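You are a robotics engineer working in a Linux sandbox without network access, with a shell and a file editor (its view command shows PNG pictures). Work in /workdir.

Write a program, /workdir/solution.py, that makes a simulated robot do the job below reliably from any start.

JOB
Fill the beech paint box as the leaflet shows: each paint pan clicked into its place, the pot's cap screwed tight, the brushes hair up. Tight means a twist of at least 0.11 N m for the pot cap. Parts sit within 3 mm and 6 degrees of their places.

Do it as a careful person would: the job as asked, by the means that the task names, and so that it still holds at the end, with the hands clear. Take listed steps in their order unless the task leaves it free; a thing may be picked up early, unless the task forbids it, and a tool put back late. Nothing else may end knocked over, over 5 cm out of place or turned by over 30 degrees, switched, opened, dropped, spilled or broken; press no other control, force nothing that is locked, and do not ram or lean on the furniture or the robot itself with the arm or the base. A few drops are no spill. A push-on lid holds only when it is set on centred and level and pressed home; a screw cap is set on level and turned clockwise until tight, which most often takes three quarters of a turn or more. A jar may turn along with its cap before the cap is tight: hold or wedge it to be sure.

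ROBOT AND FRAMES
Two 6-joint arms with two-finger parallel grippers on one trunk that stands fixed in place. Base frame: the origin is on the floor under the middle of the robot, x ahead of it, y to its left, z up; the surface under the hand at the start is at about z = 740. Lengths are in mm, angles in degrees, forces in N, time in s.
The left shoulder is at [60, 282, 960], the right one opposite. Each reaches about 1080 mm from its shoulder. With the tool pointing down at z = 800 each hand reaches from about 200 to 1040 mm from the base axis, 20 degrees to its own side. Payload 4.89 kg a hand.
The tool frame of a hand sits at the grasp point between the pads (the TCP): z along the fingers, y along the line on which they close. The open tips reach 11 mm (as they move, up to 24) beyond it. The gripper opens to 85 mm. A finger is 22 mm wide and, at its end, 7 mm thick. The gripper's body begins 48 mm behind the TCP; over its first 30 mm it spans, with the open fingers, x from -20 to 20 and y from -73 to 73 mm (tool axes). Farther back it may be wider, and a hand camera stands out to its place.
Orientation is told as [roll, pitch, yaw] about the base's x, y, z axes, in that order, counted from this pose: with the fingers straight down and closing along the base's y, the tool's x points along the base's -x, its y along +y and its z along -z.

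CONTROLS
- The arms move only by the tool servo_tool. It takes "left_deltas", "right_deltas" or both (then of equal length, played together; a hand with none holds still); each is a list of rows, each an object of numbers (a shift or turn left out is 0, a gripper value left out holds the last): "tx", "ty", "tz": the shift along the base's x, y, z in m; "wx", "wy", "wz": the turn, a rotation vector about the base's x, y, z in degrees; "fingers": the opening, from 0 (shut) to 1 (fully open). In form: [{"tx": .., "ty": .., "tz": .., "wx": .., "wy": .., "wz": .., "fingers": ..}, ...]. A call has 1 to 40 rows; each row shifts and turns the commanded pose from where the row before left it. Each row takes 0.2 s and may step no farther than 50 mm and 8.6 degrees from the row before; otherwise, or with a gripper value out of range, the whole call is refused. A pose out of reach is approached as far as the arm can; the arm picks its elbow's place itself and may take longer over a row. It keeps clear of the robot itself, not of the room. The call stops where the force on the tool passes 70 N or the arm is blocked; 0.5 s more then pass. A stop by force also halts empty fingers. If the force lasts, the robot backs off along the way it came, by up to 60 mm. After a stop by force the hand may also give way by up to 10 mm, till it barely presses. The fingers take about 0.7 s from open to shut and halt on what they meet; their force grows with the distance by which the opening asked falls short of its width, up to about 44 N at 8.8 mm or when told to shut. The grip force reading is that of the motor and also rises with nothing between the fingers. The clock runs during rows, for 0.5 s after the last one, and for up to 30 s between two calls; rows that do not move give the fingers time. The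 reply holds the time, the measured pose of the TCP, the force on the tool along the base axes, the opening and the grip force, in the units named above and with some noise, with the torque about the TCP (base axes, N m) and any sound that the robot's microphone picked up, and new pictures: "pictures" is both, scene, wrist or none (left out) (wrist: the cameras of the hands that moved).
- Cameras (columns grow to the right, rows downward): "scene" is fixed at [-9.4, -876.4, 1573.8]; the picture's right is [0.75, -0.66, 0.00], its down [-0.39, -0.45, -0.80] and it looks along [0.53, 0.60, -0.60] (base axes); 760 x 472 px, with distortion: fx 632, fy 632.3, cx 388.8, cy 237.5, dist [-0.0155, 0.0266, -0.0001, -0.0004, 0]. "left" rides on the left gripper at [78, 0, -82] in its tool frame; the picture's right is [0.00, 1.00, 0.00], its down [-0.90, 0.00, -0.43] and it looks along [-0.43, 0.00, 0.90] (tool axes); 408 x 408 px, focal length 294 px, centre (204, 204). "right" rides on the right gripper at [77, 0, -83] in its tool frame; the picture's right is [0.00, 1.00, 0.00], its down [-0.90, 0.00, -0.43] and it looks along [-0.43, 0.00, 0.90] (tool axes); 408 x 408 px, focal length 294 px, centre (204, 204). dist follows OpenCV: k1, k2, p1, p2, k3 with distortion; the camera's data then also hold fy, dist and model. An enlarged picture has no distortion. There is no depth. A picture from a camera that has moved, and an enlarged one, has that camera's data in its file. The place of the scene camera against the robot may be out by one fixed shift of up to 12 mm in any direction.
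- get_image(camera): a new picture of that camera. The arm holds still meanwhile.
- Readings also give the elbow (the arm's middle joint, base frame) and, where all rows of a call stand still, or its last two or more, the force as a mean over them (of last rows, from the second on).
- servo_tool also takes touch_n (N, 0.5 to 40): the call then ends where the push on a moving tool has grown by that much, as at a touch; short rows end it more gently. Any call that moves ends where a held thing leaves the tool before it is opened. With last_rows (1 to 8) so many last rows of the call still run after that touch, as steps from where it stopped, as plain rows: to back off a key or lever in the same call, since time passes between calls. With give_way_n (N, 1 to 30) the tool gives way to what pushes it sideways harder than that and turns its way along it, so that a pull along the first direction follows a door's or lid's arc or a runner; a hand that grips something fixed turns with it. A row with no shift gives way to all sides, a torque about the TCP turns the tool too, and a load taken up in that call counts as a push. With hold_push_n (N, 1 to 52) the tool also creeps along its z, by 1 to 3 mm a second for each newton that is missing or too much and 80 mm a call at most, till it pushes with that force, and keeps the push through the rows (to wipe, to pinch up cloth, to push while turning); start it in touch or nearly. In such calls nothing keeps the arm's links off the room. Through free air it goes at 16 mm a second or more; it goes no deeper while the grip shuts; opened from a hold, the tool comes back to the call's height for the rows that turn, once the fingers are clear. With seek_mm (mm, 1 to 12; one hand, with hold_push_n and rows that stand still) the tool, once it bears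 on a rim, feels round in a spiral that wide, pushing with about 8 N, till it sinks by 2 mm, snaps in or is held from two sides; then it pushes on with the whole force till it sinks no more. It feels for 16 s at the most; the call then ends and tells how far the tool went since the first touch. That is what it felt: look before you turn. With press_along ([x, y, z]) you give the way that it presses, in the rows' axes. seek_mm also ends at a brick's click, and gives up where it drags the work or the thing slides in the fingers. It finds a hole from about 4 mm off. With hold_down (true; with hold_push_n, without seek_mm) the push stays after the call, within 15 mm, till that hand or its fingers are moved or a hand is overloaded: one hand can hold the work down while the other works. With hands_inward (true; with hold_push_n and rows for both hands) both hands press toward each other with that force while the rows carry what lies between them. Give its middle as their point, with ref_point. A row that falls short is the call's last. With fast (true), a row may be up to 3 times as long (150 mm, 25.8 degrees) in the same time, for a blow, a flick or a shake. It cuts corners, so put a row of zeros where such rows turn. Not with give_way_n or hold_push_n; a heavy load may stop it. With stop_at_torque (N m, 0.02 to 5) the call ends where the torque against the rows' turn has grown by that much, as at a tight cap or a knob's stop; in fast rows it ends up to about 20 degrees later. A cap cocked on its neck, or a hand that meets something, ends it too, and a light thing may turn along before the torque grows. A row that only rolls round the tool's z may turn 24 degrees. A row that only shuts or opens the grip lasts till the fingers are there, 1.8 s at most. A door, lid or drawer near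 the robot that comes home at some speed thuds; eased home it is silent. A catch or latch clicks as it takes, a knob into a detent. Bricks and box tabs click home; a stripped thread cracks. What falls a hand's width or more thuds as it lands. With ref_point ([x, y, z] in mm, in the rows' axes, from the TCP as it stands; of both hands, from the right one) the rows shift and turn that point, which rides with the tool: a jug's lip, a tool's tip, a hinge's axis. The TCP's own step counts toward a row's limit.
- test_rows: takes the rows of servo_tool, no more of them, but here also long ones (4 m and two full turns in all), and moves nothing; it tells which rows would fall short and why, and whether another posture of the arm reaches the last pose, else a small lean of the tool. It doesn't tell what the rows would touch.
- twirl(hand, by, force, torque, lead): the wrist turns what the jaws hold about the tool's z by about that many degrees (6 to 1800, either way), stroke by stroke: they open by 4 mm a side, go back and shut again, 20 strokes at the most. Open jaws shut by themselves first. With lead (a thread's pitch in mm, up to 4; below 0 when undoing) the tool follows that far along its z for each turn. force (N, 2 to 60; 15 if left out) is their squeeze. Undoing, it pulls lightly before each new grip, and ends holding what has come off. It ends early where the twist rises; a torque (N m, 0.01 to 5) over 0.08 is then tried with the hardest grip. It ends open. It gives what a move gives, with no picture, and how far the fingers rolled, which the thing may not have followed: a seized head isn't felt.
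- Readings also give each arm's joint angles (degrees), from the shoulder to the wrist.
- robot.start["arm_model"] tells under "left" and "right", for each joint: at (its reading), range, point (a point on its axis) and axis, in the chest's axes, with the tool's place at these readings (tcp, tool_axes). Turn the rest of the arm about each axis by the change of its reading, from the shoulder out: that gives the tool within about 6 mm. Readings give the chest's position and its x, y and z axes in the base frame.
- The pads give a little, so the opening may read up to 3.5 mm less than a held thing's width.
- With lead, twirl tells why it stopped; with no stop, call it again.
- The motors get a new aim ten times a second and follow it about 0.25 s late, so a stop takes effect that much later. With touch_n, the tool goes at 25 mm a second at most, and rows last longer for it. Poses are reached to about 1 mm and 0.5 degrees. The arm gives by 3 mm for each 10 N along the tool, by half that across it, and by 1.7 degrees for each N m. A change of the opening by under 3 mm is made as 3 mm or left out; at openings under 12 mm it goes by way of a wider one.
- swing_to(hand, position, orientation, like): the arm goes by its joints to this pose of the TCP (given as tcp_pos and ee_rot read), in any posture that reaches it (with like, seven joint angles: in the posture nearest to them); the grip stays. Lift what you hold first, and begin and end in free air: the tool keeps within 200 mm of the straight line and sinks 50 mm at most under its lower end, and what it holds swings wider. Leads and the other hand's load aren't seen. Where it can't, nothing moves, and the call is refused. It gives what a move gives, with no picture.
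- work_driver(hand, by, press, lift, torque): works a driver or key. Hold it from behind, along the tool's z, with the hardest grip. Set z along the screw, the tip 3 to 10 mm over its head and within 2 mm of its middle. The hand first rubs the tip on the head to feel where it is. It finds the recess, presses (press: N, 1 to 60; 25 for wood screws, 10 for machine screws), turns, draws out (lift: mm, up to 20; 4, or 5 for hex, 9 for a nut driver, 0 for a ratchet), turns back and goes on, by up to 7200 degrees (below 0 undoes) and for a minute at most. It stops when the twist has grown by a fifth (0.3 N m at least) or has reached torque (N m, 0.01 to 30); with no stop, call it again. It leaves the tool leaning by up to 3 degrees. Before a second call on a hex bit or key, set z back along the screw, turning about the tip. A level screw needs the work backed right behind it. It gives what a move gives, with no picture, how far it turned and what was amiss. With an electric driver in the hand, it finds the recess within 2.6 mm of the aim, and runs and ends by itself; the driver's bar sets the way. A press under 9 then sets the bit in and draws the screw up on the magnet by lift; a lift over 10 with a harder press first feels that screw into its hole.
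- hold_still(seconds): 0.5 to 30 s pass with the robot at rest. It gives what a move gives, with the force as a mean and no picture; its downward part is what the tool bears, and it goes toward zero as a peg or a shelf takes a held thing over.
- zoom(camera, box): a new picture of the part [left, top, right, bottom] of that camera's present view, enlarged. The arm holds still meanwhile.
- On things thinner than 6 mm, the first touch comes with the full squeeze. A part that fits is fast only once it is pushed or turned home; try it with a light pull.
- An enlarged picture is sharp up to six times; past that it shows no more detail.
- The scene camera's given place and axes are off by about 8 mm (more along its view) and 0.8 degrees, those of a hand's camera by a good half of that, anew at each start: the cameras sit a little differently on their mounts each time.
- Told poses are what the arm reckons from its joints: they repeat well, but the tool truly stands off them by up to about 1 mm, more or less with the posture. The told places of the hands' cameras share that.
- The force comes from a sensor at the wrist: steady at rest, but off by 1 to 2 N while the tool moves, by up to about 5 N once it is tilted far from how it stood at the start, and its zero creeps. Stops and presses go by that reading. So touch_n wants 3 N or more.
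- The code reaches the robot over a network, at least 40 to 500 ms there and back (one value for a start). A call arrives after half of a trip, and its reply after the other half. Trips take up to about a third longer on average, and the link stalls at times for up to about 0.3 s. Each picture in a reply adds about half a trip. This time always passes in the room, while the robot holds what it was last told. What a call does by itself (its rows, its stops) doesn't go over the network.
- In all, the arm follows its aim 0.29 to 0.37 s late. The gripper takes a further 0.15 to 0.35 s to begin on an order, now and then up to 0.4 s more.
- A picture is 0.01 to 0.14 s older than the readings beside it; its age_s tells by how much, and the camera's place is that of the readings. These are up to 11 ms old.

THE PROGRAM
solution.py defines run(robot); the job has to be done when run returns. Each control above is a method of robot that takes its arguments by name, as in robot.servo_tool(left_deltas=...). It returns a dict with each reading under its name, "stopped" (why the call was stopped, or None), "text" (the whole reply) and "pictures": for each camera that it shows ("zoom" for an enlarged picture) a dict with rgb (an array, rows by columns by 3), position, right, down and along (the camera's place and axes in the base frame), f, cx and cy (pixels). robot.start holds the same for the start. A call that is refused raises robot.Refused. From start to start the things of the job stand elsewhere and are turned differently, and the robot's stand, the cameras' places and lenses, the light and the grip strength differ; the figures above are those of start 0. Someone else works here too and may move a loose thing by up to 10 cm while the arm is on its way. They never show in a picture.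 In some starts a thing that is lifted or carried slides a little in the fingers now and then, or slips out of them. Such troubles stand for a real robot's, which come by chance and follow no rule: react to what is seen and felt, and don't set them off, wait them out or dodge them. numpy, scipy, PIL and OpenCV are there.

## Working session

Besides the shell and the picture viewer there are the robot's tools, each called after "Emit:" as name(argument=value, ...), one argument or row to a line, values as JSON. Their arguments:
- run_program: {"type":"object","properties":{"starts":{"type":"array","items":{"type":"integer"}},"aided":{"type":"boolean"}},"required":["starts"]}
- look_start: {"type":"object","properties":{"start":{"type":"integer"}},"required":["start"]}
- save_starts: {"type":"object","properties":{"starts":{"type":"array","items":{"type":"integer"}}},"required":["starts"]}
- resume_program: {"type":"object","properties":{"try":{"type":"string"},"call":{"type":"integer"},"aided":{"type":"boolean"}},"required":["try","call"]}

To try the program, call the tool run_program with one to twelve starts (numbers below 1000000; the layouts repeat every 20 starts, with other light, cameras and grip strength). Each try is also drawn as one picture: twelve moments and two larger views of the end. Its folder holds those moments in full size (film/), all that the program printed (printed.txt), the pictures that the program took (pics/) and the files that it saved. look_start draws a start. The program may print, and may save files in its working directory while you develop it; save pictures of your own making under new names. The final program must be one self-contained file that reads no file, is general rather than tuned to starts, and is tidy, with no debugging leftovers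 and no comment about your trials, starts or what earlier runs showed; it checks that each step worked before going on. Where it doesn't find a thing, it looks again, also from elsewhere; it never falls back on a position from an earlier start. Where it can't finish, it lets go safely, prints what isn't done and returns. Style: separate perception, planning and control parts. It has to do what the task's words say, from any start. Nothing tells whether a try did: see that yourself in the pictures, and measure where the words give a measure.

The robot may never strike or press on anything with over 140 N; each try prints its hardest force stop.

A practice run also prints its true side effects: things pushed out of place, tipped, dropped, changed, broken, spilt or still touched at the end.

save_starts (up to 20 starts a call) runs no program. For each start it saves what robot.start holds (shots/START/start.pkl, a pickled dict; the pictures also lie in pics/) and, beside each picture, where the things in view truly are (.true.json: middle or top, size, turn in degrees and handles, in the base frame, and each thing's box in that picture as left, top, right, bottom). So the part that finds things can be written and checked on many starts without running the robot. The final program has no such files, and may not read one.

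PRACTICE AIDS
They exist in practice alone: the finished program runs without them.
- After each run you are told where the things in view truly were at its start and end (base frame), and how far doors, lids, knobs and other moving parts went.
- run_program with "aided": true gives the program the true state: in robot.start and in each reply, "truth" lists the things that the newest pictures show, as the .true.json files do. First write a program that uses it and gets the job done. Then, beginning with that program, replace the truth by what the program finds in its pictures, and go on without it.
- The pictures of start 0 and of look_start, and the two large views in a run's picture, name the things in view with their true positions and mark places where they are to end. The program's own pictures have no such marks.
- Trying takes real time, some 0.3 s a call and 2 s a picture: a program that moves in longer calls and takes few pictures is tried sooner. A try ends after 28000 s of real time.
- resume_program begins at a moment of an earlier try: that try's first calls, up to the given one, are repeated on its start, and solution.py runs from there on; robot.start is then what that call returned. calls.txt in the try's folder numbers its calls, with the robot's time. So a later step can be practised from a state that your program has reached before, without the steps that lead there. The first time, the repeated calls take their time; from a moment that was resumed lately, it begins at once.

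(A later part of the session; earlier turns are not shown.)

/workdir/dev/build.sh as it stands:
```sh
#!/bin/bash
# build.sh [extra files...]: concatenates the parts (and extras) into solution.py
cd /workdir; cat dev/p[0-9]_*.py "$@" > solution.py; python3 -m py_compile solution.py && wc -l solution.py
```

```bash
cd /workdir && cat dev/p4_planning.py
```

```text
# ======================================================================================
# Planning
# ======================================================================================

class Kinematics:
    """One arm's joints, from the model that the robot tells."""

    def __init__(self, start, side):
        model = start["arm_model"][side]
        chest = frame(start["chest position"], np.array(start["chest axes"]).T)
        self.live = np.array([np.any(axis) for axis in model["axis"]])
        self.zero = np.array(model["at"])[self.live]
        self.low, self.high = np.array(model["range"])[self.live].T
        self.points = apply(chest, model["point"])[self.live]
        self.axes = unit(np.array(model["axis"])[self.live] @ chest[:3, :3].T)
        tool_axes = Rotation.from_matrix(np.array(model["tool_axes"]).T).as_matrix()
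        self.tool = chest @ frame(model["tcp"], tool_axes)

    def forward(self, joints):
        """The tool's pose, and a point on each joint's axis with its direction."""
        turn, shift = np.eye(3), np.zeros(3)
        points, axes = np.empty((6, 3)), np.empty((6, 3))
        for i, angle in enumerate(joints - self.zero):
            points[i], axes[i] = turn @ self.points[i] + shift, turn @ self.axes[i]
            turn = turn @ rot(self.axes[i] * angle)
            shift = points[i] - turn @ self.points[i]
        return frame(shift, turn) @ self.tool, points, axes

    def follow(self, pose, joints):
        """The joint angles for a pose, carried on from nearby ones; None if out of reach."""
        joints = joints.copy()
        for _ in range(40):
            tool, points, axes = self.forward(joints)
            error = np.r_[(pose[:3, 3] - tool[:3, 3]) / 300,
                          np.radians(rotvec(pose[:3, :3] @ tool[:3, :3].T))]
            if np.abs(error).max() < 5e-4:
                return joints
            jacobian = np.r_[np.cross(axes, tool[:3, 3] - points).T / 300, axes.T]
            step = np.degrees(np.linalg.solve(jacobian.T @ jacobian + 1e-5 * np.eye(6),
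                                              jacobian.T @ error))
            joints += step * min(1.0, 25 / np.abs(step).max())
            joints[2] = max(joints[2], self.low[2])
        return None

    def solve(self, pose):
        """The joint angles for a pose in the arm's usual posture; None if out of reach."""
        joints = self.zero.copy()
        tool = self.forward(joints)[0]
        heading = rotvec(self.roll_between(tool, pose))[2]
        joints[5] += heading * np.sign(self.axes[5] @ self.tool[:3, 2])
        joints = self.follow(pose, joints)
        if joints is None:
            return None
        joints[5] = (joints[5] + 180) % 360 - 180
        return joints

    @staticmethod
    def roll_between(a, b):
        """The part of the turn from pose a to pose b that is a roll about the tool's z."""
        local = a[:3, :3].T @ b[:3, :3]
        roll = np.arctan2(local[1, 0] - local[0, 1], local[0, 0] + local[1, 1])
        return rot(Z * np.degrees(roll))

    def slack(self, joints):
        """How many degrees the joints stay from their ends and from a straight wrist."""
        if joints is None:
            return -np.inf
        ends = np.minimum(joints - self.low, self.high - joints)
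        return min(ends.min(), joints[4] - 12, 168 - joints[4])


def skin_of(corners, spacing):
    """Points all over the block that holds these corners."""
    spans = list(zip(corners.min(0), corners.max(0)))
    points = block(*[np.linspace(a, b, int(np.ceil((b - a) / spacing)) + 1) for a, b in spans])
    return points[(np.isclose(points, corners.min(0)) | np.isclose(points, corners.max(0))).any(1)]


@lru_cache(None)
def hand_skin(gap):
    """Points all over the hand, each with the distance that it has to keep from other things."""
    solids = hand_shape(gap).solids
    tips = np.vstack([skin_of(solid.corners, 6) for solid in solids[:4]])
    rest = np.vstack([skin_of(solid.corners, 12) for solid in solids[4:]]
                     + [skin_of(corners, 12) for corners in WRIST]
                     + [lathe(*[(40, z) for z in range(-170, -94, 15)], count=16)])
    return np.vstack([tips, rest]), np.r_[np.full(len(tips), 1.0), np.full(len(rest), 5.0)]


def arm_points(kinematics, joints):
    """Points along the wrist and the forearm, which are some 55 mm thick around them."""
    tool, points, _ = kinematics.forward(joints)
    spine = [apply(tool, -170 * Z), apply(tool, -242 * Z), points[4], points[3], points[2]]
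    return np.vstack([np.linspace(a, b, 4) for a, b in zip(spine, spine[1:])])


def arm_bodies(kinematics, joints, gap, margin):
    """The whole arm, as something to keep clear of."""
    tool, points, _ = kinematics.forward(joints)
    spine = [apply(tool, -140 * Z), apply(tool, -242 * Z), *points[4:0:-1]]
    ball = unit(block(*[(-1, 0, 1)] * 3))
    links = [Solid(np.vstack([a + radius * ball, b + radius * ball]))
             for a, b, radius in zip(spine, spine[1:], (50, 62, 62, 65, 80))]
    wrist = [Solid(apply(tool, corners)) for corners in WRIST]
    return [(Shape("arm", links + wrist), frame(), margin), (hand_shape(round(gap)), tool, margin)]


def room_for(world, kinematics, pose, joints, gap, bodies, load=None):
    """The room left around the arm, the hand and its load (points in the tool frame)."""
    points, margins = hand_skin(round(gap))
    if load is not None:
        points, margins = np.vstack([points, load]), np.r_[margins, np.ones(len(load))]
    links = arm_points(kinematics, joints)
    return world.room(np.vstack([apply(pose, points), links]),
                      np.r_[margins, np.full(len(links), 58.0)], bodies)


def reachable(world, kinematics, pose, gap, bodies, rise=0.0):
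    """The joints and the room at a pose that the arm can take and rise from; else None."""
    joints = kinematics.solve(pose)
    if kinematics.slack(joints) < 9:
        return None
    if rise and kinematics.slack(kinematics.follow(shifted(pose, Z * rise), joints)) < 7:
        return None
    ways = [0 * Z] + [way * part for way in (Z, -pose[:3, 2]) for part in (rise / 3, rise) if rise]
    room = min(room_for(world, kinematics, shifted(pose, way), joints, gap, bodies) for way in ways)
    return (joints, room) if room > 0 else None


# ---- Paths -------------------------------------------------------------------------------

EMPTY_STEP, LOADED_STEP, ROW_TURN = 45.0, 28.0, 8.0


def line(start, end, step=EMPTY_STEP):
    """Poses from after the start up to the end, each within a row of the one before."""
    shift, turn = end[:3, 3] - start[:3, 3], rotvec(end @ inverse(start))
    count = max(1, int(np.ceil(max(norm(shift) / step, norm(turn) / ROW_TURN))))
    return [frame(start[:3, 3] + shift * part, rot(turn * part) @ start[:3, :3])
            for part in np.arange(1, count + 1) / count]


def crossing(kinematics, corners, ends, joints, step):
    """Poses along the corners, turning from one end to the other as the joints would."""
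    lengths = np.r_[0, np.cumsum(norm(np.diff(corners, axis=0)) + 1e-6)]
    turns = [kinematics.forward(angles)[0][:3, :3] for angles in np.linspace(*joints, 13)]
    turns[0], turns[-1] = (end[:3, :3] for end in ends)
    swept = np.r_[0, np.cumsum([norm(rotvec(b @ a.T)) + 1e-6 for a, b in zip(turns, turns[1:])])]
    count = int(np.ceil(max(lengths[-1] / step, swept[-1] / ROW_TURN)))
    shares = np.arange(1, count + 1) / count
    rotations = Slerp(swept / swept[-1], Rotation.from_matrix(turns))(shares).as_matrix()
    places = np.array([np.interp(shares * lengths[-1], lengths, axis) for axis in corners.T]).T
    return [frame(place, rotation) for place, rotation in zip(places, rotations)]


def plan_path(world, kinematics, start, joints, end, gap, bodies, load=None):
    """Up, across and down to the end: as low and as straight as the things in between allow."""
    last = kinematics.solve(end)
    if kinematics.slack(last) < 3:
        return None
    step = EMPTY_STEP if load is None else LOADED_STEP
    a, b = start[:3, 3], end[:3, 3]
    back = min(a[0], b[0], world.leaflet[0, 3] if world.leaflet is not None else np.inf)
    detours = [[]] + [[(max(420, back - extra), y) for y in ys] for extra in (0, 90, 200)
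                      for ys in ([(a[1] + b[1]) / 2], [a[1], b[1]])]
    needed = min(10, *[room_for(world, kinematics, pose, angles, gap, bodies, load) - 2
                       for pose, angles in ((start, joints), (end, last))])
    choices = product((0, 30, 70, 130, 200), enumerate(detours))
    for lift, (_, detour) in sorted(choices, key=lambda choice: choice[0] + 35 * choice[1][0]):
        height = min(a[2], b[2]) + lift
        tops = [shifted(pose, Z * max(0, height - pose[2, 3])) for pose in (start, end)]
        corners = np.array([tops[0][:3, 3], *[(x, y, height) for x, y in detour], tops[1][:3, 3]])
        path = crossing(kinematics, corners, (start, end), (joints, last), step)
        if tops[0][2, 3] > a[2] + 1:
            path = line(start, tops[0], step) + [tops[0]] + path
        if tops[1][2, 3] > b[2] + 1:
            path = path + [tops[1]] + line(tops[1], end, step)
        angles, before = joints, start
        for pose in path:
            angles = kinematics.follow(pose, angles)
            if kinematics.slack(angles) < 3 or any(
                    room_for(world, kinematics, each, angles, gap, bodies, load) < needed
                    for each in line(before, pose, 23)):
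                break
            before = pose
        else:
            return path
    return None


def free_roll(world, arm, cap, step):
    """Poses that turn the hand about the cap's axis, as far as the wrist and the room allow."""
    poses, joints, bodies = [], arm.joints, world.obstacles(cap, cap.base)
    for count in range(1, 80):
        pose = swivelled(arm.pose, cap.pose[:3, 3], Z * step * count)
        joints = arm.kinematics.follow(pose, joints)
        if arm.kinematics.slack(joints) < 4 or \
                room_for(world, arm.kinematics, pose, joints, arm.gap, bodies) < 0:
            break
        poses.append(pose)
    return poses


# ---- Grasps ------------------------------------------------------------------------------

HOVER = 50.0


def styles(leans, asides=(0,), floors=(2.5,)):
    """Groups of (lean, shift aside, finger tips' height above the thing's bottom), best first."""
    return [sorted({(lean * a, aside * b, floor) for a, b in product((1, -1), (1, -1))})
            for floor, aside, lean in product(floors, asides, leans)]


PLAIN_STYLES = styles((0, 9))
LEANING_STYLES = styles((18, 28))
AWKWARD_STYLES = styles((0, 9, 18, 28), (0, 6), (2.2, 5, 7))
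BRUSH_STYLES = styles((18, 27, 36), floors=(-5, 2))


@dataclass
class Transfer:
    """One way to carry a thing: the arm, the tool's pose in the thing's frame, and the goal."""
    arm: object
    hold: np.ndarray
    width: float
    goal: np.ndarray
    home: bool

    @property
    def opening(self):
        return self.width + 11


def closing_axes(shape, ups):
    """The directions along which the jaws can hold the thing with either of these sides up."""
    if abs(ups[0] @ ups[1]) < 0.5:
        axes = [np.cross(*ups)]
    elif shape.period:
        axes = [axis for axis in np.eye(3) if abs(axis @ ups[0]) < 0.5]
    elif abs(ups[0][2]) > 0.5:
        axes = [rot(Z * yaw) @ X for yaw in range(0, 180, 30)]
    else:
        axes = [np.cross(Z, ups[0])]
    return [sign * axis for axis in axes for sign in (1, -1)]


@lru_cache(None)
def flank(shape, closing):
    """The points of the shape that a pad closing along this direction can touch."""
    solid = shape.solids[0]
    points = block(*map(np.arange, solid.corners.min(0) + 0.3, solid.corners.max(0)))
    points = points[solid.distance(points) < 0]
    return points[points @ closing > (points @ closing).max() - 0.6]


def holds(shape, ups, place_floor, style):
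    """The tool's poses in the thing's frame that suit both its sides up, with the widths held."""
    lean, aside, pick_floor = style
    point = shape.centre if shape.grasp is None else shape.grasp
    tips_over = ups[0] @ ups[1] < 0.5 and not shape.slender
    for closing in closing_axes(shape, ups):
        along = rot(closing * lean) @ -unit(ups[0] + ups[1])
        across, options = np.cross(closing, along), []
        for shift in range(-12, 13, 2) if tips_over else [aside]:
            tip = point + across * shift
            tip += along * min(8.0, *[
                (tip @ up - shape.bottom(up) - 11 * abs(across @ up) - floor) / -(along @ up)
                for up, floor in zip(ups, (pick_floor, place_floor))])
            touched = flank(shape, tuple(closing.round(3))) - tip
            touched = touched[(touched @ along < 0) & (abs(touched @ across) < 11)]
            options.append((len(touched), tip, touched))
        count, tip, touched = max(options, key=first)
        if count and norm(np.ptp(touched, axis=0)) > 5:
            width = np.ptp(shape.corners @ closing)
            yield frame(tip - along * tip_reach(width), np.c_[across, closing, along]), width


class Planner:
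    """Chooses the arm and the hold for the next thing to be done with a thing."""

    def __init__(self, world, arms, thing):
        self.world, self.arms, self.thing = world, arms, thing
        self.others, self.known = world.obstacles(thing), {}

    def joints(self, arm, tool, gap):
        key = arm.side, round(gap), tuple(np.round(tool[:3] * [100, 100, 100, 3]).ravel())
            found = reachable(self.world, arm.kinematics, tool, gap, self.others, HOVER)
            self.known[key] = found and found[0]

    def ranked(self, pose, grips, goals, home):
        """The transfers that these holds allow, the handiest first."""
        options = []
        for arm, (hold, width), goal in product(self.arms, grips, goals):
            sees_seat = (goal @ hold @ arm.eye.mount)[2, 2] < -0.5
            pick = self.joints(arm, pose @ hold, width + 11) if sees_seat or not home else None
            place = None if pick is None else self.joints(arm, goal @ hold, width + 7)
            if place is not None:
                slack = min(map(arm.kinematics.slack, (pick, place)))
                cost = (abs(pick - place).max() + abs(pick - arm.joints).max() / 2
                        + 8 * max(0, 30 - slack) + (0 if arm.busy else 80) - 4 * width)
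                options.append((cost, Transfer(arm, hold, width, goal, home)))
        return [transfer for _, transfer in sorted(options, key=first)]

    def has_path(self, pose, transfer):
        kinematics = transfer.arm.kinematics
        start, end = (shifted(each @ transfer.hold, Z * HOVER) for each in (pose, transfer.goal))
        load = apply(inverse(transfer.hold), skin_of(self.thing.shape.corners, 12))
        return plan_path(self.world, kinematics, start, kinematics.solve(start), end,
                         transfer.width, self.others, load) is not None

    def transfers(self, pose, goals, floor, groups, home):
        ups = upward(pose), upward(goals[0])
        for group in groups:
            grips = [grip for style in group for grip in holds(self.thing.shape, ups, floor, style)]
            yield from self.ranked(pose, grips, goals, home)[:4]

    def homeward(self, pose, groups):
        """The transfers from this pose into the thing's place."""
        thing, home = self.thing, self.world.home(self.thing)
        goals = [home @ turned(Z * yaw) for yaw in range(0, 360, thing.shape.period or 20)]
        if thing.shape.slender:
            return self.transfers(pose, goals, 0, BRUSH_STYLES, True)
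        if tilt_of(pose) > 1:
            return iter(())
        return self.transfers(pose, goals, 5.5 if thing.base else thing.depth + 1.7, groups, True)

    def free_places(self):
        """Places on the table that both arms reach, with room around them; the nearest first."""
        world, reach = self.world, self.thing.shape.radius + 45
        around = np.vstack([circle(radius, 8, count=16) for radius in np.linspace(0, reach, 5)])
        places = [place for place in block(range(380, 700, 30), range(-330, 331, 30), [world.table])
                  if world.distances(around + place, self.others).min() > 6]
        return sorted(places, key=lambda place: norm(place - self.thing.pose[:3, 3])
                      + 1.5 * norm(place - world.box[:3, 3]) + abs(place[1]))

    def relays(self):
        """The transfers to a free place where the thing is upright, or a quarter turn nearer to it."""
        shape, pose = self.thing.shape, self.thing.pose
        up = upward(pose) if shape.slender else X if upward(pose)[2] < -0.5 else Z
        for place in self.free_places()[:24:6]:
            goals = [shape.resting(up, place, yaw) for yaw in range(0, 360, 30)]
            if shape.slender or up[2] > 0.5:
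                goals = [goal for goal in goals if any(self.homeward(goal, PLAIN_STYLES))]
            if goals:
                yield from self.transfers(pose, goals, 2.2, AWKWARD_STYLES, False)

    def carry(self, afresh=False):
        """Straight home if that is easy; else, or to start afresh, by way of a free place."""
        pose = self.thing.pose
        direct, relays = self.homeward(pose, PLAIN_STYLES), self.relays()
        ways = chain(*((relays, direct) if afresh else (direct, relays)),
                     self.homeward(pose, LEANING_STYLES))
        return next((transfer for transfer in ways if self.has_path(pose, transfer)), None)

    def regrip(self):
        """A hold on the thing where it stands."""
        pose = self.thing.pose
        return next(self.transfers(pose, [pose], 5.5, PLAIN_STYLES, False), None)

    def press(self):
        """A pose of the shut fingers just above the thing."""
        pose, above = self.thing.pose, self.thing.shape.size[2] + tip_reach(0) + 6
        grips = [(hand_pose(Z * above, yaw=yaw), 0) for yaw in range(0, 360, 90)]
        return next(iter(self.ranked(pose, grips, [pose], False)), None)


# ---- Viewpoints --------------------------------------------------------------------------

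def hand_pose(position, roll=0.0, pitch=0.0, yaw=0.0):
    turn = Rotation.from_euler("xyz", [roll, pitch, yaw], degrees=True).as_matrix()
    return frame(position, turn @ FINGERS_DOWN)


def viewpoints(world, arm, target, distance):
    """Safe poses, with their joints, that have the target a little above the picture's middle."""
    bodies, found = world.obstacles(), []
    for roll, pitch, yaw in product((-20, 0, 20), (0, 25, 42), range(-140, 141, 35)):
        pose = turned(Z * yaw) @ hand_pose((0, 0, 0), roll, pitch)
        pose = shifted(pose, target - apply(pose @ arm.eye.mount, unit(Z - 0.12 * Y) * distance))
        reach = reachable(world, arm.kinematics, pose, OPEN, bodies)
        if reach and reach[1] > 20:
            found.append((pose, reach[0]))
    return found


def spread_out(arm, options, count, difference):
    """That many of the viewpoints: the nearest one, and those most unlike the ones before."""
    chosen = sorted(options, key=lambda option: abs(option[1] - arm.joints).max())[:1]
    while 0 < len(chosen) < min(count, len(options)):
        chosen.append(max(options, key=lambda option: min(
            difference(option, other) for other in chosen)))
    return chosen


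def calibration_viewpoints(world, arm, count):
    """Poses over the box that are turned far from each other, in the order of the wrist's roll."""
    def difference(a, b):
        return min(90, norm(rotvec(a[0] @ inverse(b[0])))) + 2 * angle_between(a[0][:3, 2], b[0][:3, 2])

    chosen = spread_out(arm, viewpoints(world, arm, BOX.middle(world.box), 310), count, difference)
    return [pose for pose, _ in sorted(chosen, key=lambda option: option[1][5])]


def stereo_viewpoints(world, arms, target, distance):
    """An arm, and up to three poses from which it sees the target from different sides."""
    def difference(a, b):
        return min(45, angle_between(a[0][:3, :3] @ sight, b[0][:3, :3] @ sight)) \
            - abs(a[1] - b[1]).max() / 20

    options = []
    for arm in arms:
        sight = arm.eye.mount[:3, 2]
        views = spread_out(arm, viewpoints(world, arm, target, distance), 3, difference)
        worth = sum(difference(*pair) for pair in combinations(views, 2)) + 25 * arm.busy
        options.append((worth + 100 * len(views), arm, [pose for pose, _ in views]))
    return max(options, key=first)[1:]


def overview_poses(side, other_ones):
    """High poses from which a hand sees its half of the table."""
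    sign, shift = (1 if side == "left" else -1), 70 * other_ones
    return [hand_pose((x - shift, sign * (y - shift), 1045), pitch=pitch) for x, y, pitch in
            ((640, 450, 25), (640, 150, 25), (780, 150, 0), (780, 450, 0))]


def parking_pose(side):
    return hand_pose((400, 480 if side == "left" else -480, 1020))
```

```bash
cd /workdir && cat dev/p5_control.py
```

```text
# ======================================================================================
# Control
# ======================================================================================

class Trouble(Exception):
    """A step did not work out; it may be tried again."""


class Arm:
    """One arm with its gripper and camera."""

    def __init__(self, robot, side):
        self.robot, self.side = robot, side
        self.kinematics = Kinematics(robot.start, side)
        self.bias = frame()     # from the told pose to the one that the camera's place implies
        self.busy = True        # not parked
        self.table = None       # the table's height as this arm reckons it
        self.thing = None       # what it holds,
        self.held = None        # that thing's pose in the tool frame,
        self.source = None      # and where it was taken from
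        self.heard = ""
        self.read(robot.start)
        picture = robot.start["pictures"][side]
        self.eye = Eye(inverse(self.pose) @ camera_pose(picture))
        self.wide = Picture(picture, self.eye, self.gap)

    def read(self, reply):
        self.told = hand_pose(reply[self.side + "_tcp_pos"], *reply[self.side + "_ee_rot"])
        self.joints = np.array(reply[self.side + "_joint angles"])[self.kinematics.live]
        self.gap = reply[self.side + "_finger_gap"]
        self.stopped = reply["stopped"] or ""
        self.heard += str(reply.get("heard", ""))
        self.stands_at(self.told @ self.bias)

    def stands_at(self, pose):
        self.pose = pose
        if self.thing:
            self.thing.pose = pose @ self.held

    def hold(self, thing, pose):
        self.thing, self.held, thing.pose = thing, inverse(self.pose) @ pose, pose

    @property
    def load(self):
        """Points on what it holds, in the tool frame."""
        return apply(self.held, skin_of(self.thing.shape.corners, 12)) if self.thing else None

    def send(self, rows, **options):
        gap = self.gap
        try:
            self.read(self.robot.servo_tool(**{self.side + "_deltas": rows}, **options))
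        except self.robot.Refused as refusal:
            raise Trouble(f"a move was refused ({refusal})") from refusal
        if self.thing and ("left the tool" in self.stopped or self.gap < gap - 4):
            brief(self, 'slip')
            self.thing = None
            raise Trouble("it slipped out of the fingers")

    def move(self, poses, gap=None, **options):
        """Goes through the poses; unless it is feeling its way, it has to arrive."""
        rows = []
        for before, after in zip([self.pose, *poses], poses):
            step = np.r_[(after[:3, 3] - before[:3, 3]) / 1000, rotvec(after @ inverse(before))]
            rows.append(dict(zip(("tx", "ty", "tz", "wx", "wy", "wz"), map(float, step))))
        if gap is not None:
            rows[0]["fingers"] = float(gap / OPEN)
        for start in range(0, len(rows), 40):
            self.send(rows[start:start + 40], **options)
            if self.stopped:
                break
        miss = inverse(self.pose) @ poses[-1]
        if not options and (norm(miss[:3, 3]) > 8 or norm(rotvec(miss)) > 4):
            brief(self, 'missed')
            raise Trouble("the arm did not get where it was sent")

    def go(self, pose):
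        self.move(line(self.pose, pose, LOADED_STEP))

    def rise(self, height):
        self.go(shifted(self.pose, Z * height))

    def feel(self, pose, force=4.0, step=4.0):
        """Goes slowly toward the pose; tells whether it met something."""
        self.move(line(self.pose, pose, step), touch_n=force)
        return bool(self.stopped)

    def feel_down(self, depth, force=4.0, step=3.0):
        return self.feel(shifted(self.pose, -Z * depth), force, step)

    def push_down(self, force):
        """Pushes with that force for a moment, and then eases off."""
        self.send([{}] * 8, hold_push_n=force)
        brief(self, 'pressed')
        self.send([{"tz": 0.04}])

    def fingers(self, gap):
        self.send([{"fingers": float(gap / OPEN)}])

    def let_go(self):
        self.thing = None
        self.fingers(self.gap + 9)
        self.go(self.pose @ frame(-Z * HOVER))

    def look(self, point=None, width=None):
        """A picture of the whole view, or of a field of that width around the point."""
        size = self.wide.size
        middle, half = size / 2, size[0] / 2
        if point is not None:
            local = apply(inverse(self.pose @ self.eye.mount @ self.eye.error), point)
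            half = np.clip(self.wide.focus * width / 2 / local[2], half / 6, half)
            middle = np.clip(middle + self.wide.focus * local[:2] / local[2], half, size - half)
        box = [float(edge) for edge in (*(middle - half), *(middle + half))]
        picture = Picture(self.robot.zoom(camera=self.side, box=box)["pictures"]["zoom"],
                          self.eye, self.gap)
        self.bias = inverse(self.told) @ picture.tool
        self.stands_at(picture.tool)
        return picture


class Mover:
    """Takes the arms from place to place without touching anything."""

    def __init__(self, world, arms):
        self.world, self.arms = world, arms

    def other(self, arm):
        return self.arms[arm is self.arms[0]]

    def busy_first(self):
        return sorted(self.arms, key=lambda arm: not arm.busy)

    def travel(self, arm, pose, gap=None):
        other = self.other(arm)
        bodies = self.world.obstacles(arm.thing) + arm_bodies(
            other.kinematics, other.joints, other.gap, 25.0)
        path = plan_path(self.world, arm.kinematics, arm.pose, arm.joints, pose,
                         max(gap or 0, arm.gap), bodies, arm.load)
        if path is None:
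            log('no path', arm.side, P6(arm.pose), arm.joints, P6(pose))
            raise Trouble("there is no clear way for the arm")
        arm.busy = True
        arm.move(path, gap)

    def park(self, arm):
        if arm.busy:
            self.travel(arm, parking_pose(arm.side))
            arm.busy = False

    def send(self, arm, pose, gap=None):
        """Gets the other arm out of the way, and this one to the pose."""
        self.park(self.other(arm))
        self.travel(arm, pose, gap)


class Scout:
    """Moves the cameras about to learn where everything is."""

    def __init__(self, world, mover):
        self.world, self.mover, self.arms = world, mover, mover.arms
        self.sweeps = 0

    def sweep(self):
        """Takes each arm in turn over its half of the table, with a picture from each stop."""
        self.sweeps += 1
        for arm in self.mover.busy_first():
            poses = overview_poses(arm.side, self.sweeps // 3 % 2)
            if apart(poses[-1], arm.pose) < apart(poses[0], arm.pose):
                poses.reverse()
            for pose in poses:
                self.mover.send(arm, pose, OPEN)
                yield arm, arm.look()

    def survey(self):
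        """Finds the box and the leaflet, calibrates both cameras and takes stock."""
        world, pictures = self.world, []
        for arm in self.arms:
            arm.go(hand_pose((*arm.pose[:2, 3], max(1045, arm.pose[2, 3]))))
        for _ in range(4):
            pictures += [picture for _, picture in self.sweep()]
            world.box = find_box(pictures, world.table)
            world.leaflet = find_leaflet(pictures, world.table)
            if world.box is not None and world.leaflet is not None:
                break
        else:
            raise Trouble("the paint box or its leaflet is not to be seen")
        for arm in self.mover.busy_first():
            arm.eye.table_tint = np.median(
                [table_tint(picture) for picture in pictures if picture.eye is arm.eye], axis=0)
            self.calibrate(arm)
        world.table = np.mean([arm.table for arm in self.arms])
        leaflet = find_leaflet(pictures, world.table)
        world.leaflet = world.leaflet if leaflet is None else leaflet
        self.take_stock()

    def view_box(self, arm):
        """Fits the box to what the arm sees from afar; None if it is not about where it was."""
        world = self.world
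        wide = arm.look()
        _, pose = search(wide, BOX, [world.box @ turned(Z * yaw) for yaw in range(-6, 7, 2)], 25, 2.5)
        spread, bodies = (15, 15, 5, 1, 1, 4), world.parts()
        pose = fit([wide], BOX, pose, (5, 3, 2), spread, bodies).pose
        pictures = [wide] + [arm.look(apply(pose, (x, 0, BOARD_TOP)), 190) for x in (-55, 55)]
        result = fit(pictures, BOX, pose, (1.5, 0.8, 0.5), spread, bodies)
        log('view_box', round(result.support, 2), P6(inverse(world.box) @ result.pose))
        return result if result.support > 0.5 else None

    def views_of_box(self, arm, count):
        """Fits of the box from that many sides; it is sought anew if it has been moved."""
        for _ in range(3):
            results = []
            for pose in calibration_viewpoints(self.world, arm, count):
                self.mover.send(arm, pose, OPEN)
                results.append(self.view_box(arm))
                if results[-1] is None:
                    break
            if results and results[-1]:
                return results
            box = find_box([picture for _, picture in self.sweep()], self.world.table)
            if box is not None:
                self.world.move_box(box)
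        raise Trouble("the paint box is not to be seen")

    def check_box(self):
        pose = self.views_of_box(self.mover.busy_first()[0], 1)[0].pose
        self.world.move_box(level((*pose[:2, 3], self.world.table), yaw_of(pose)))

    def calibrate(self, arm):
        """Learns the camera's true mounting from views of the box, and its height by a touch."""
        world = self.world
        for _ in range(3):
            results = self.views_of_box(arm, 5)
            views = [agreed_matches(result) for result in results]
            box = level((*results[-1].pose[:2, 3], world.table), yaw_of(results[-1].pose))
            box, disagreement = calibrate(arm.eye, views, box, 3.0)
            world.box = level(box[:3, 3], yaw_of(box))
            log('calibrated', arm.side, round(disagreement, 1), P6(world.box), P6(arm.eye.error))
            if disagreement < 4:
                box = level((*box[:2, 3], self.touch_board(arm)), yaw_of(box))
                if abs(box[2, 3] - world.box[2, 3]) < 5:
                    world.box = calibrate(arm.eye, views, box, 0.4)[0]
                arm.table = world.box[2, 3]
                log('touched', box[2, 3], P6(world.box), P6(arm.eye.error))
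                return
        raise Trouble("the cameras cannot be calibrated")

    def touch_board(self, arm):
        """The table's height, from a touch of the shut fingers on the box's bare wood."""
        world, options = self.world, []
        spot = apply(world.box, (47, -8, BOARD_TOP + tip_reach(0) + 40))
        for pose in [hand_pose(spot, yaw=yaw) for yaw in range(-150, 151, 30)]:
            found = reachable(world, arm.kinematics, shifted(pose, -20 * Z), 0, world.obstacles())
            if found:
                options.append((abs(found[0] - arm.joints).max(), pose))
        if not options:
            return world.box[2, 3]
        self.mover.send(arm, min(options, key=first)[1], 0)
        arm.look()
        arm.feel_down(48, step=4)
        height = arm.pose[2, 3] - tip_reach(0) - BOARD_TOP
        arm.rise(HOVER)
        return height

    def notice(self, arm, picture, things, bodies):
        """Zooms in on whatever in the picture the bodies don't explain, to see what it is."""
        found, shapes = [], [shape for shape in RESTING_UPS if not shape.slender]

        def keep(candidates):
            found.extend([seen for seen in candidates
                          if seen.quality > 0.42 and assign([seen], things)][:1])

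        for brush in things:
            if brush.shape.slender:
                for middle, yaw in long_patches(picture, brush.tint, arm.table + BRUSH_HEIGHT, bodies):
                    keep([recognise_brush(arm.look(middle, 200), brush, middle, yaw)])
        bodies = bodies + [(seen.shape, seen.pose, 22) for seen in found]
        for spot, size in strange_spots(picture, arm.table, bodies):
            if size < 90 and all(norm(seen.shape.middle(seen.pose) - spot) > 14 for seen in found):
                keep(recognise(arm.look(spot, 100), spot, shapes, arm.table))
        return found

    def known_bodies(self):
        return [(shape, pose, 5.0) for shape, pose, _ in self.world.parts() + self.world.fixtures()]

    def take_stock(self):
        """Sweeps the table for all the things that are not yet in the box."""
        wanted, found = [thing for thing in self.world.things if not thing.done], []
        for thing in wanted:
            thing.pose = None
        self.world.brush_rests.clear()
        for arm, picture in self.sweep():
            seen_before = [(seen.shape, seen.pose, 22 if seen.shape.slender else 5) for seen in found]
            found += self.notice(arm, picture, wanted, self.known_bodies() + seen_before)
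            if len(assign(found, wanted)) == len(wanted):
                break
        for thing, seen in assign(found, wanted):
            thing.pose = seen.pose
            log('stock', thing.name, round(seen.quality, 2), round(colour_gap(seen.tint, thing.tint), 1), thing.shape.middle(seen.pose))
        for thing in wanted:
            if thing.shape.slender and thing.pose is not None:
                self.record(thing, self.examine(thing, thing.shape.middle(thing.pose), 20))

    def record(self, thing, pose):
        """Notes where a thing lies; a brush that lies high and level has its rest under it."""
        world, thing.pose = self.world, pose
        if pose is not None and thing.shape.slender and abs(pose[2, 2]) < 0.06 \
                and abs(pose[2, 3] - world.table - BRUSH_HEIGHT) < 4:
            world.brush_rests[thing.name] = level(
                (*pose[:2, 3], world.table), np.degrees(np.arctan2(pose[1, 2], pose[0, 2])))

    def examine(self, thing, middle, reach):
        """The thing's pose if, seen from three sides, it lies within the reach of the point."""
        middle = np.array([*middle[:2], self.world.table + 18])
        width = 2 * (reach + thing.shape.radius) + 20
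        arm, poses = stereo_viewpoints(self.world, self.arms, middle, max(280, 1.1 * width))
        pictures = []
        for pose in poses:
            self.mover.send(arm, pose, OPEN)
            pictures.append(arm.look(middle, width))
        return locate(pictures, self.world, thing, middle, reach) if len(poses) > 1 else None

    def likely_places(self, thing, last):
        """Points with a reach around them: its last place, strange spots, and the box."""
        radius = thing.shape.radius
        if last is not None:
            yield thing.shape.middle(last), 105
        for arm, picture in self.sweep():
            for spot, size in strange_spots(picture, arm.table, self.known_bodies()):
                if 0.8 * radius < size < 2.5 * radius + 25:
                    yield spot, 60 if thing.shape.slender else 20
        for x in (-60, 60):
            yield apply(self.world.box, (x, 0, 0)), 105

    def find(self, thing):
        """Looks for a thing that has been moved or dropped, or was not seen so far."""
        last, thing.pose = thing.pose, None
        for middle, reach in self.likely_places(thing, last):
            log('find', thing.name, middle, reach)
            pose = self.examine(thing, middle, reach)
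            if pose is not None and reach > 20:
                pose = self.examine(thing, thing.shape.middle(pose), 20)
            if pose is not None:
                return self.record(thing, pose)
        raise Trouble("it is nowhere to be seen")

    def inspect(self):
        """The things that, seen from three sides, are not in their places."""
        world, pictures = self.world, []
        results = self.views_of_box(self.mover.busy_first()[0], 3)
        world.move_box(level((*results[-1].pose[:2, 3], world.table), yaw_of(results[-1].pose)))
        for result in results:
            for matches in result.matches:
                matches.picture.told = world.box @ inverse(result.pose) @ matches.picture.told
                pictures.append(matches.picture)
        return [thing for thing in world.things if thing.done and not at_home(pictures, world, thing)]
```

```bash
cd /workdir && cat dev/p6_job.py dev/debug.py dev/resume.py
```

```text
class Gauge:
    """Measures from close by: the thing to be taken, the thing held, and its place in the box."""

    def __init__(self, world):
        self.world = world

    def lying(self, arm, thing):
        """Measures the thing, which has to lie about where it was seen."""
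        shape, pose = thing.shape, thing.pose
        if abs(shape.lowest(pose) - arm.table) < 2.5:
            pose = shifted(pose, Z * (arm.table - shape.lowest(pose)))
        middle = shape.middle(pose)
        poses = [swivelled(pose, middle, Z * turn * 80 / shape.radius) for turn in (0, -1, 1, -2, 2)]
        picture = arm.look(middle, 2 * shape.radius + 30)
        seen = sighting(picture, shape, poses, 7, (5, 5, 0.5, 0.3, 0.3, 6),
                        self.world.screens(thing), 0.5)
        log('lying', thing.name, round(seen.quality, 2), round(looks_like(picture, thing, seen.pose), 2), P6(inverse(pose) @ seen.pose))
        if seen.quality < 0.4 or looks_like(picture, thing, seen.pose) < 0.4:
            raise Trouble("it is not where it was")
        thing.pose = seen.pose

    def close_up(self, arm):
        """A picture of the held thing, and its fit there at the height that it should have."""
        shape = arm.thing.shape
        picture = arm.look(shape.middle(arm.thing.pose), 2 * shape.radius + 35)
        _, pose = search(picture, shape, [arm.thing.pose], 4, 0.35)
        up = arm.thing.pose[:3, :3] @ arm.source[2, :3]
        axes = np.c_[np.cross(arm.pose[:3, 1], up), arm.pose[:3, 1], up]
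        return picture, fit([picture], shape, pose, (0.7, 0.5, 0.35), (3, 3, 0.1, 0.2, 0.2, 2),
                            prior=arm.thing.pose, axes=axes)

    def grip(self, arm, thing):
        """Measures the thing between the fingers while it still lies on its support."""
        closing, middle = arm.pose[:3, 1], thing.shape.middle(thing.pose)
        arm.source = shifted(thing.pose, closing * ((arm.pose[:3, 3] - middle) @ closing))
        arm.hold(thing, arm.source)
        _, result = self.close_up(arm)
        log('grip', round(result.support, 2), round(result.length), P6(inverse(thing.pose) @ result.pose), P6(inverse(arm.pose) @ result.pose))
        self.support = result.support
        arm.hold(thing, result.pose if result.support > 0.35 else thing.pose)

    def over_seat(self, arm, rough):
        """Measures the box; tells whether the held thing still sits in the fingers as it did."""
        world, thing = self.world, arm.thing
        near, result = self.close_up(arm)
        shift = norm(thing.shape.middle(result.pose) - thing.shape.middle(thing.pose))
        turn = norm(rotvec(result.pose @ inverse(thing.pose)))
        log('load', round(result.support, 2), round(shift, 2), round(turn, 2), P6(inverse(thing.pose) @ result.pose))
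        pictures, box = [arm.look(), near], world.box
        if rough:
            poses = [box @ turned(Z * yaw) for yaw in (0, -2, 2, -4, 4)]
            _, box = search(pictures[0], BOX, poses, 12, 1.5, world.parts())
        seen = fit(pictures, BOX, box, (3, 2, 1, 0.5) if rough else (1, 0.5),
                   (10, 10, 0.8, 0.15, 0.15, 4), world.parts(),
                   level((*box[:2, 3], arm.table), yaw_of(box)))
        log('box', round(seen.support, 2), round(seen.length), P6(inverse(world.box) @ seen.pose))
        if seen.support < 0.5:
            raise Trouble("the box is not where it was")
        world.move_box(seen.pose)
        return shift < 0.8 and turn < 2.5 and result.support > 0.65 * self.support

    def seated(self, arm, thing):
        """Measures the thing in its place, where it has to be."""
        world, shape = self.world, thing.shape
        home = world.home(thing, thing.pose)
        picture = arm.look(shape.middle(home), 2 * shape.radius + 25)
        result = fit([picture], shape, home, (4, 2, 1.2, 0.7) if shape.slender else (1.5, 1, 0.7),
                     (3, 3, 0.3, 2, 2, 4), world.screens(thing))
        aside, _, turn = world.off_home(thing, result.pose)
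        log('seated', round(result.support, 2), round(result.length), round(looks_like(picture, thing, result.pose), 2), P6(inverse(home) @ result.pose))
        if result.support < 0.5 or aside > 2.5 or turn > 6:
            raise Trouble("it does not sit in its place")
        thing.pose = shifted(home, (result.pose - home)[:3, 3] * [1, 1, 0])


class Handler:
    """Takes things up, puts them in their places and fastens them."""

    def __init__(self, world, mover):
        self.world, self.mover, self.gauge = world, mover, Gauge(world)

    def advance(self, thing, afresh):
        """Takes the thing into its place, or a step nearer to it."""
        arm = None
        if not self.world.on_seat(thing, thing.pose) or (
                afresh and thing.shape is PAN and not thing.fast):
            thing.fast = False
            transfer = self.take(thing, lambda planner: planner.carry(afresh))
            arm = transfer.arm
            arm.rise(HOVER)
            if not transfer.home:
                return self.set_down(arm, transfer.goal)
            self.put_home(arm, transfer.goal, trusting=afresh)
        elif thing.shape is CAP and not thing.fast:
            arm = self.take(thing, Planner.regrip).arm
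            self.screw(arm)
            arm.let_go()
        if thing.shape is PAN and not thing.fast:
            arm = self.press(thing)
        if arm:
            self.gauge.seated(arm, thing)
        thing.done = True

    def approach(self, thing, plan):
        """Brings a hand over the thing as planned, and measures the thing from there."""
        for _ in range(4):
            transfer, expected = plan(Planner(self.world, self.mover.arms, thing)), thing.pose
            if transfer is None:
                raise Trouble("no hand can get at it")
            log('plan', thing.name, transfer.arm.side, transfer.home, P6(transfer.hold), round(transfer.width), thing.shape.middle(transfer.goal))
            self.mover.send(transfer.arm, shifted(expected @ transfer.hold, Z * HOVER),
                            transfer.opening if transfer.width else 0)
            self.gauge.lying(transfer.arm, thing)
            if apart(expected, thing.pose) < 3:
                return transfer
        raise Trouble("it does not keep its place")

    def take(self, thing, plan):
        transfer = self.approach(thing, plan)
        arm, grasp = transfer.arm, thing.pose @ transfer.hold
        arm.go(shifted(grasp, Z * (HOVER - 10)))
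        if arm.feel(grasp, step=5):
            brief(arm, 'met')
            raise Trouble("the fingers met something")
        arm.fingers(0)
        brief(arm, 'gripped')
        if not -4.5 < arm.gap - transfer.width < 2:
            arm.fingers(transfer.opening)
            raise Trouble("the fingers did not get hold of it")
        self.gauge.grip(arm, thing)
        return transfer

    def set_down(self, arm, pose):
        self.mover.send(arm, shifted(pose @ inverse(arm.held), Z * HOVER))
        self.lower_and_let_go(arm)

    def lower_and_let_go(self, arm):
        arm.feel_down(arm.thing.shape.lowest(arm.thing.pose) - self.world.table + 8, step=4)
        brief(arm, 'set down')
        arm.let_go()

    def height(self, thing):
        return self.world.off_home(thing, thing.pose)[1]

    def measure(self, arm, rough, trusting):
        if not self.gauge.over_seat(arm, rough) and not trusting:
            raise Trouble("it slid in the fingers")

    def line_up(self, arm, trusting):
        """Brings the held thing to a little above its seat, always from straight above."""
        world, thing = self.world, arm.thing
        for _ in range(3):
            home = world.home(thing, thing.pose)
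            pose = shifted(home, Z * (thing.depth + 4)) @ inverse(arm.held)
            if norm(rotvec(pose @ inverse(arm.pose))) < 0.7:
                pose = shifted(home, Z * (thing.depth + 4))
                pose = shifted(arm.pose, (pose - thing.pose)[:3, 3])
            above = shifted(pose, 6 * Z)
            arm.move(line(arm.pose, above, LOADED_STEP) + [above] + line(above, pose, 3))
            self.measure(arm, False, trusting)
            aside, _, turn = world.off_home(thing, thing.pose)
            log('miss', P6(inverse(world.home(thing, thing.pose)) @ thing.pose))
            if aside < (1.0 if thing.shape.slender else 0.45) and turn < 1.5:
                return

    def put_home(self, arm, goal, trusting):
        thing = arm.thing
        self.mover.send(arm, shifted(goal @ inverse(arm.held), Z * HOVER))
        self.measure(arm, True, trusting)
        arm.heard = ""
        for _ in range(3):
            self.line_up(arm, trusting)
            arm.feel_down(thing.depth + 12)
            brief(arm, f'touch at {self.height(thing):.1f}')
            if self.height(thing) < thing.entered:
                break
            arm.rise(8)
        else:
            raise Trouble("it does not go in")
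        if thing.shape is PAN:
            if "snap" not in arm.heard:
                arm.feel_down(25, 24, 2)
                brief(arm, f'press {self.height(thing):.1f}')
            thing.fast = "snap" in arm.heard
        if thing.shape is CAP:
            self.screw(arm)
        arm.let_go()

    def press(self, pan):
        """Presses a pan that lies in its slot home with the shut fingers."""
        arm = self.approach(pan, Planner.press).arm
        arm.heard = ""
        arm.feel_down(HOVER + 14, step=5)
        brief(arm, 'on top')
        arm.push_down(50)
        arm.rise(HOVER - 15)
        pan.fast = True
        return arm

    def screw(self, arm):
        """Turns the held cap clockwise, stroke by stroke, until it is down and tight."""
        world, cap = self.world, arm.thing
        for _ in range(12):
            stroke = free_roll(world, arm, cap, -6)
            if stroke:
                arm.move(stroke, hold_push_n=6, stop_at_torque=0.12)
                brief(arm, f'stroke {len(stroke)} j6 {arm.joints[5]:.0f} h {self.height(cap):.1f}')
            if stroke and "torque" in arm.stopped:
                if self.height(cap) > 2.2:
                    self.turn_back(arm)
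                    continue
                last_bit = free_roll(world, arm, cap, -1.5)[:14]
                if last_bit:
                    arm.move(last_bit, hold_push_n=12, stop_at_torque=0.2)
                    brief(arm, f'tight j6 {arm.joints[5]:.0f} h {self.height(cap):.1f}')
                    if "torque" in arm.stopped:
                        cap.fast = True
                        return
            self.change_grip(arm)
        raise Trouble("it does not get tight")

    def turn_back(self, arm):
        """Eases a cap that has jammed before it was down."""
        arm.move(free_roll(self.world, arm, arm.thing, 6)[:30] or [arm.pose], hold_push_n=4)

    def change_grip(self, arm):
        """Opens the fingers, turns the hand back as far as it goes and takes the cap again."""
        cap, pose, gap = arm.thing, arm.pose, arm.gap
        arm.thing = None
        arm.fingers(gap + 9)
        arm.go(shifted(pose, Z * 4))
        arm.move([*free_roll(self.world, arm, cap, 8), ] or [arm.pose])
        arm.go(shifted(arm.pose, Z * (pose[2, 3] - arm.pose[2, 3])))
        arm.fingers(0)
        brief(arm, 'regripped')
        if abs(arm.gap - gap) > 3:
            arm.fingers(gap + 9)
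            raise Trouble("the fingers did not get hold of it")
        arm.hold(cap, cap.pose)


class Job:
    """The leaflet's steps in their order, each checked and, if need be, tried again."""

    def __init__(self, robot):
        self.world = World(things_in_order())
        self.mover = Mover(self.world, [Arm(robot, side) for side in ("left", "right")])
        self.scout, self.handler = Scout(self.world, self.mover), Handler(self.world, self.mover)

    def free_hands(self):
        """Puts back whatever is still held, and lifts a hand that is down among the things."""
        for arm in self.mover.arms:
            if arm.thing and arm.thing.base and self.world.on_seat(arm.thing, arm.thing.pose):
                arm.let_go()
            if arm.thing:
                thing = arm.thing
                try:
                    arm.rise(max(0, HOVER - self.handler.height(thing)))
                    self.handler.set_down(arm, arm.source)
                except Trouble:
                    if arm.thing:
                        self.handler.lower_and_let_go(arm)
            if arm.pose[2, 3] < self.world.table + 120:
                arm.rise(HOVER)

    def fill_in(self, thing):
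        troubles, shaken = 0, False
        for _ in range(16):
            try:
                if shaken:
                    self.free_hands()
                    self.scout.check_box()
                    if troubles % 4 == 0:
                        self.scout.take_stock()
                if shaken or thing.pose is None:
                    self.scout.find(thing)
                afresh, shaken = shaken and troubles % 3 == 0, False
                self.handler.advance(thing, afresh)
            except Trouble as trouble:
                print(f"{thing.name}: {trouble}")
                log('TROUBLE', thing.name, trouble)
                troubles, shaken = troubles + 1, True
            if thing.done or troubles == 9:
                break
        self.free_hands()

    def fill_box(self):
        self.scout.survey()
        for _ in range(3):
            for thing in self.world.things:
                TAG[0] = thing.name
                if not thing.done and (thing.base is None or thing.base.done):
                    self.fill_in(thing)
            for thing in self.scout.inspect():
                thing.done = False
            if all(thing.done for thing in self.world.things):
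                break

    def finish(self):
        try:
            self.free_hands()
            for arm in self.mover.busy_first():
                self.mover.park(arm)
        except Trouble as trouble:
            print(f"The hands could not be parked: {trouble}")
        undone = [thing.name for thing in self.world.things if not thing.done]
        print("Not done: " + ", ".join(undone) if undone else "The paint box is filled.")


def run(robot):
    job = Job(robot)
    try:
        job.fill_box()
    except Trouble as trouble:
        print(f"Stopped: {trouble}")
    finally:
        job.finish()


# ---- development only ----
import pickle as _pk, time as _tm, traceback as _tb
np.set_printoptions(precision=2,suppress=True,linewidth=200)
PICS=[]; TAG=['']
def P6(T): return np.r_[T[:3,3],rotvec(T)]
_look=Arm.look
def _look2(self,point=None,width=None):
    p=_look(self,point,width); p.index=len(PICS); w=WORLD[0]
    PICS.append(dict(rgb=p.rgb.astype(np.uint8),told=p.told,f=p.told_focus,centre=p.centre,gap=p.gap,side=self.side,mount=self.eye.mount,error=self.eye.error,scale=self.eye.scale,doubt=self.eye.doubt,tt=self.eye.table_tint,tag=TAG[0],tcp=self.pose,point=point,width=width,held=self.held,source=self.source,thing=self.thing and self.thing.name,box=w.box,table=w.table,leaflet=w.leaflet,rests=dict(w.brush_rests),things={t.name:(t.pose,t.done) for t in w.things}))
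    return p
Arm.look=_look2
WORLD=[]
_winit=World.__init__
def _winit2(self,*a,**k): _winit(self,*a,**k); WORLD[:]=[self]
World.__init__=_winit2
CLOCK=[0,None,0]
_read=Arm.read
def _read2(self,reply):
    _read(self,reply); CLOCK[0]=reply['clock']; CLOCK[1]=reply; self.reply=reply
Arm.read=_read2
_LOG=open('log.txt','w')
def log(*a):
    print(f'[{CLOCK[0]:.0f}s p{len(PICS)}]',*a,file=_LOG,flush=True)
def brief(arm,tag=''):
    r=arm.reply; s=arm.side
    log(tag,r[s+'_tcp_pos'],r[s+'_ee_rot'],'F',r[s+'_wrist_force'],'M',r[s+'_moment'],'gap',r[s+'_finger_gap'],r[s+'_grip_force'],'|',(r['stopped'] or '')[:70],r.get('heard',''))
def dump():
    w=WORLD[0]
    _pk.dump(dict(pics=PICS,box=w.box,leaflet=w.leaflet,table=w.table,things={t.name:t.pose for t in w.things}),open('data.pkl','wb'))
_run=run
def run(robot):
    try: MAIN(robot)
    except Exception: _tb.print_exc()
    finally: dump(); print('cpu',_tm.process_time(),'clock',CLOCK[0],'pics',len(PICS))
MAIN=_run
CALLS=[0]; CHECK={}
class _Count:
    def __init__(s,r): s.r=r; s.start=r.start; s.Refused=r.Refused
    def __getattr__(s,n):
        f=getattr(s.r,n)
        def g(**k): CALLS[0]+=1; return f(**k)
        return g
def checkpoint(job,tag):
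    w=job.world
    CHECK[CALLS[0]]=dict(tag=tag,box=w.box,table=w.table,leaflet=w.leaflet,rests=dict(w.brush_rests),things={t.name:(t.pose,t.done,t.fast) for t in w.things},
        arms=[dict(mount=a.eye.mount,error=a.eye.error,scale=a.eye.scale,doubt=a.eye.doubt,tt=a.eye.table_tint,bias=a.bias,busy=a.busy,table=a.table,kin=dict(a.kinematics.__dict__),wide=dict(rgb=np.zeros((408,408,3),np.uint8),position=a.wide.told[:3,3],right=a.wide.told[:3,0],down=a.wide.told[:3,1],along=a.wide.told[:3,2],f=a.wide.told_focus,cx=204,cy=204)) for a in job.mover.arms])
    _pk.dump(CHECK,open('check.pkl','wb')); log('checkpoint',CALLS[0],tag)
_fill=Job.fill_in
def _fill2(self,thing): checkpoint(self,thing.name); _fill(self,thing)
Job.fill_in=_fill2
_insp=Scout.inspect
def _insp2(self): TAG[0]='inspect'; checkpoint(self,'inspect'); return _insp(self)
Scout.inspect=_insp2
def restore(robot,c):
    job=Job.__new__(Job); w=job.world=World(things_in_order(),c['table'],c['box'],c['leaflet'],c['rests']); arms=[]
    for t in w.things: t.pose,t.done,t.fast=c['things'][t.name]
    for side,d in zip(('left','right'),c['arms']):
        a=Arm.__new__(Arm); a.robot=robot; a.side=side; a.kinematics=Kinematics.__new__(Kinematics); a.kinematics.__dict__.update(d['kin'])
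        a.bias,a.busy,a.table=d['bias'],d['busy'],d['table']; a.thing=a.held=a.source=None; a.heard=''
        a.eye=Eye(d['mount'],d['error'],d['scale'],d['doubt'],d['tt']); a.read(robot.start); a.wide=Picture(d['wide'],a.eye,85); arms.append(a)
    job.mover=Mover(w,arms); job.scout=Scout(w,job.mover); job.handler=Handler(w,job.mover); job.scout.survey=lambda:None
    return job
def named(w,n): return [t for t in w.things if t.name.startswith(n)][0]
MAIN=lambda robot:_run(_Count(robot))
# usage: resume.py RUN TAG [exp.py]  -> builds solution.py that resumes at that checkpoint
import sys,pickle,base64,zlib,subprocess
C=pickle.load(open(f'/workdir/runs/{sys.argv[1]}/check.pkl','rb'))
k=[k for k,c in C.items() if c['tag'].startswith(sys.argv[2])][0]
open('/workdir/dev/_res.py','w').write(f'''
import base64 as _b, zlib as _z
_C=_pk.loads(_z.decompress(_b.b64decode({base64.b64encode(zlib.compress(pickle.dumps(C[k])))!r})))
def EXP(job):
    try: job.fill_box()
    finally: job.finish()
def MAIN(robot):
    CALLS[0]={k}; EXP(restore(_Count(robot),_C))
''')
subprocess.run(['/workdir/dev/build.sh','dev/debug.py','dev/_res.py']+sys.argv[3:]); print('call',k)
```

```bash
cd /workdir && dev/build.sh dev/debug.py
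```

```text
2195 solution.py
```

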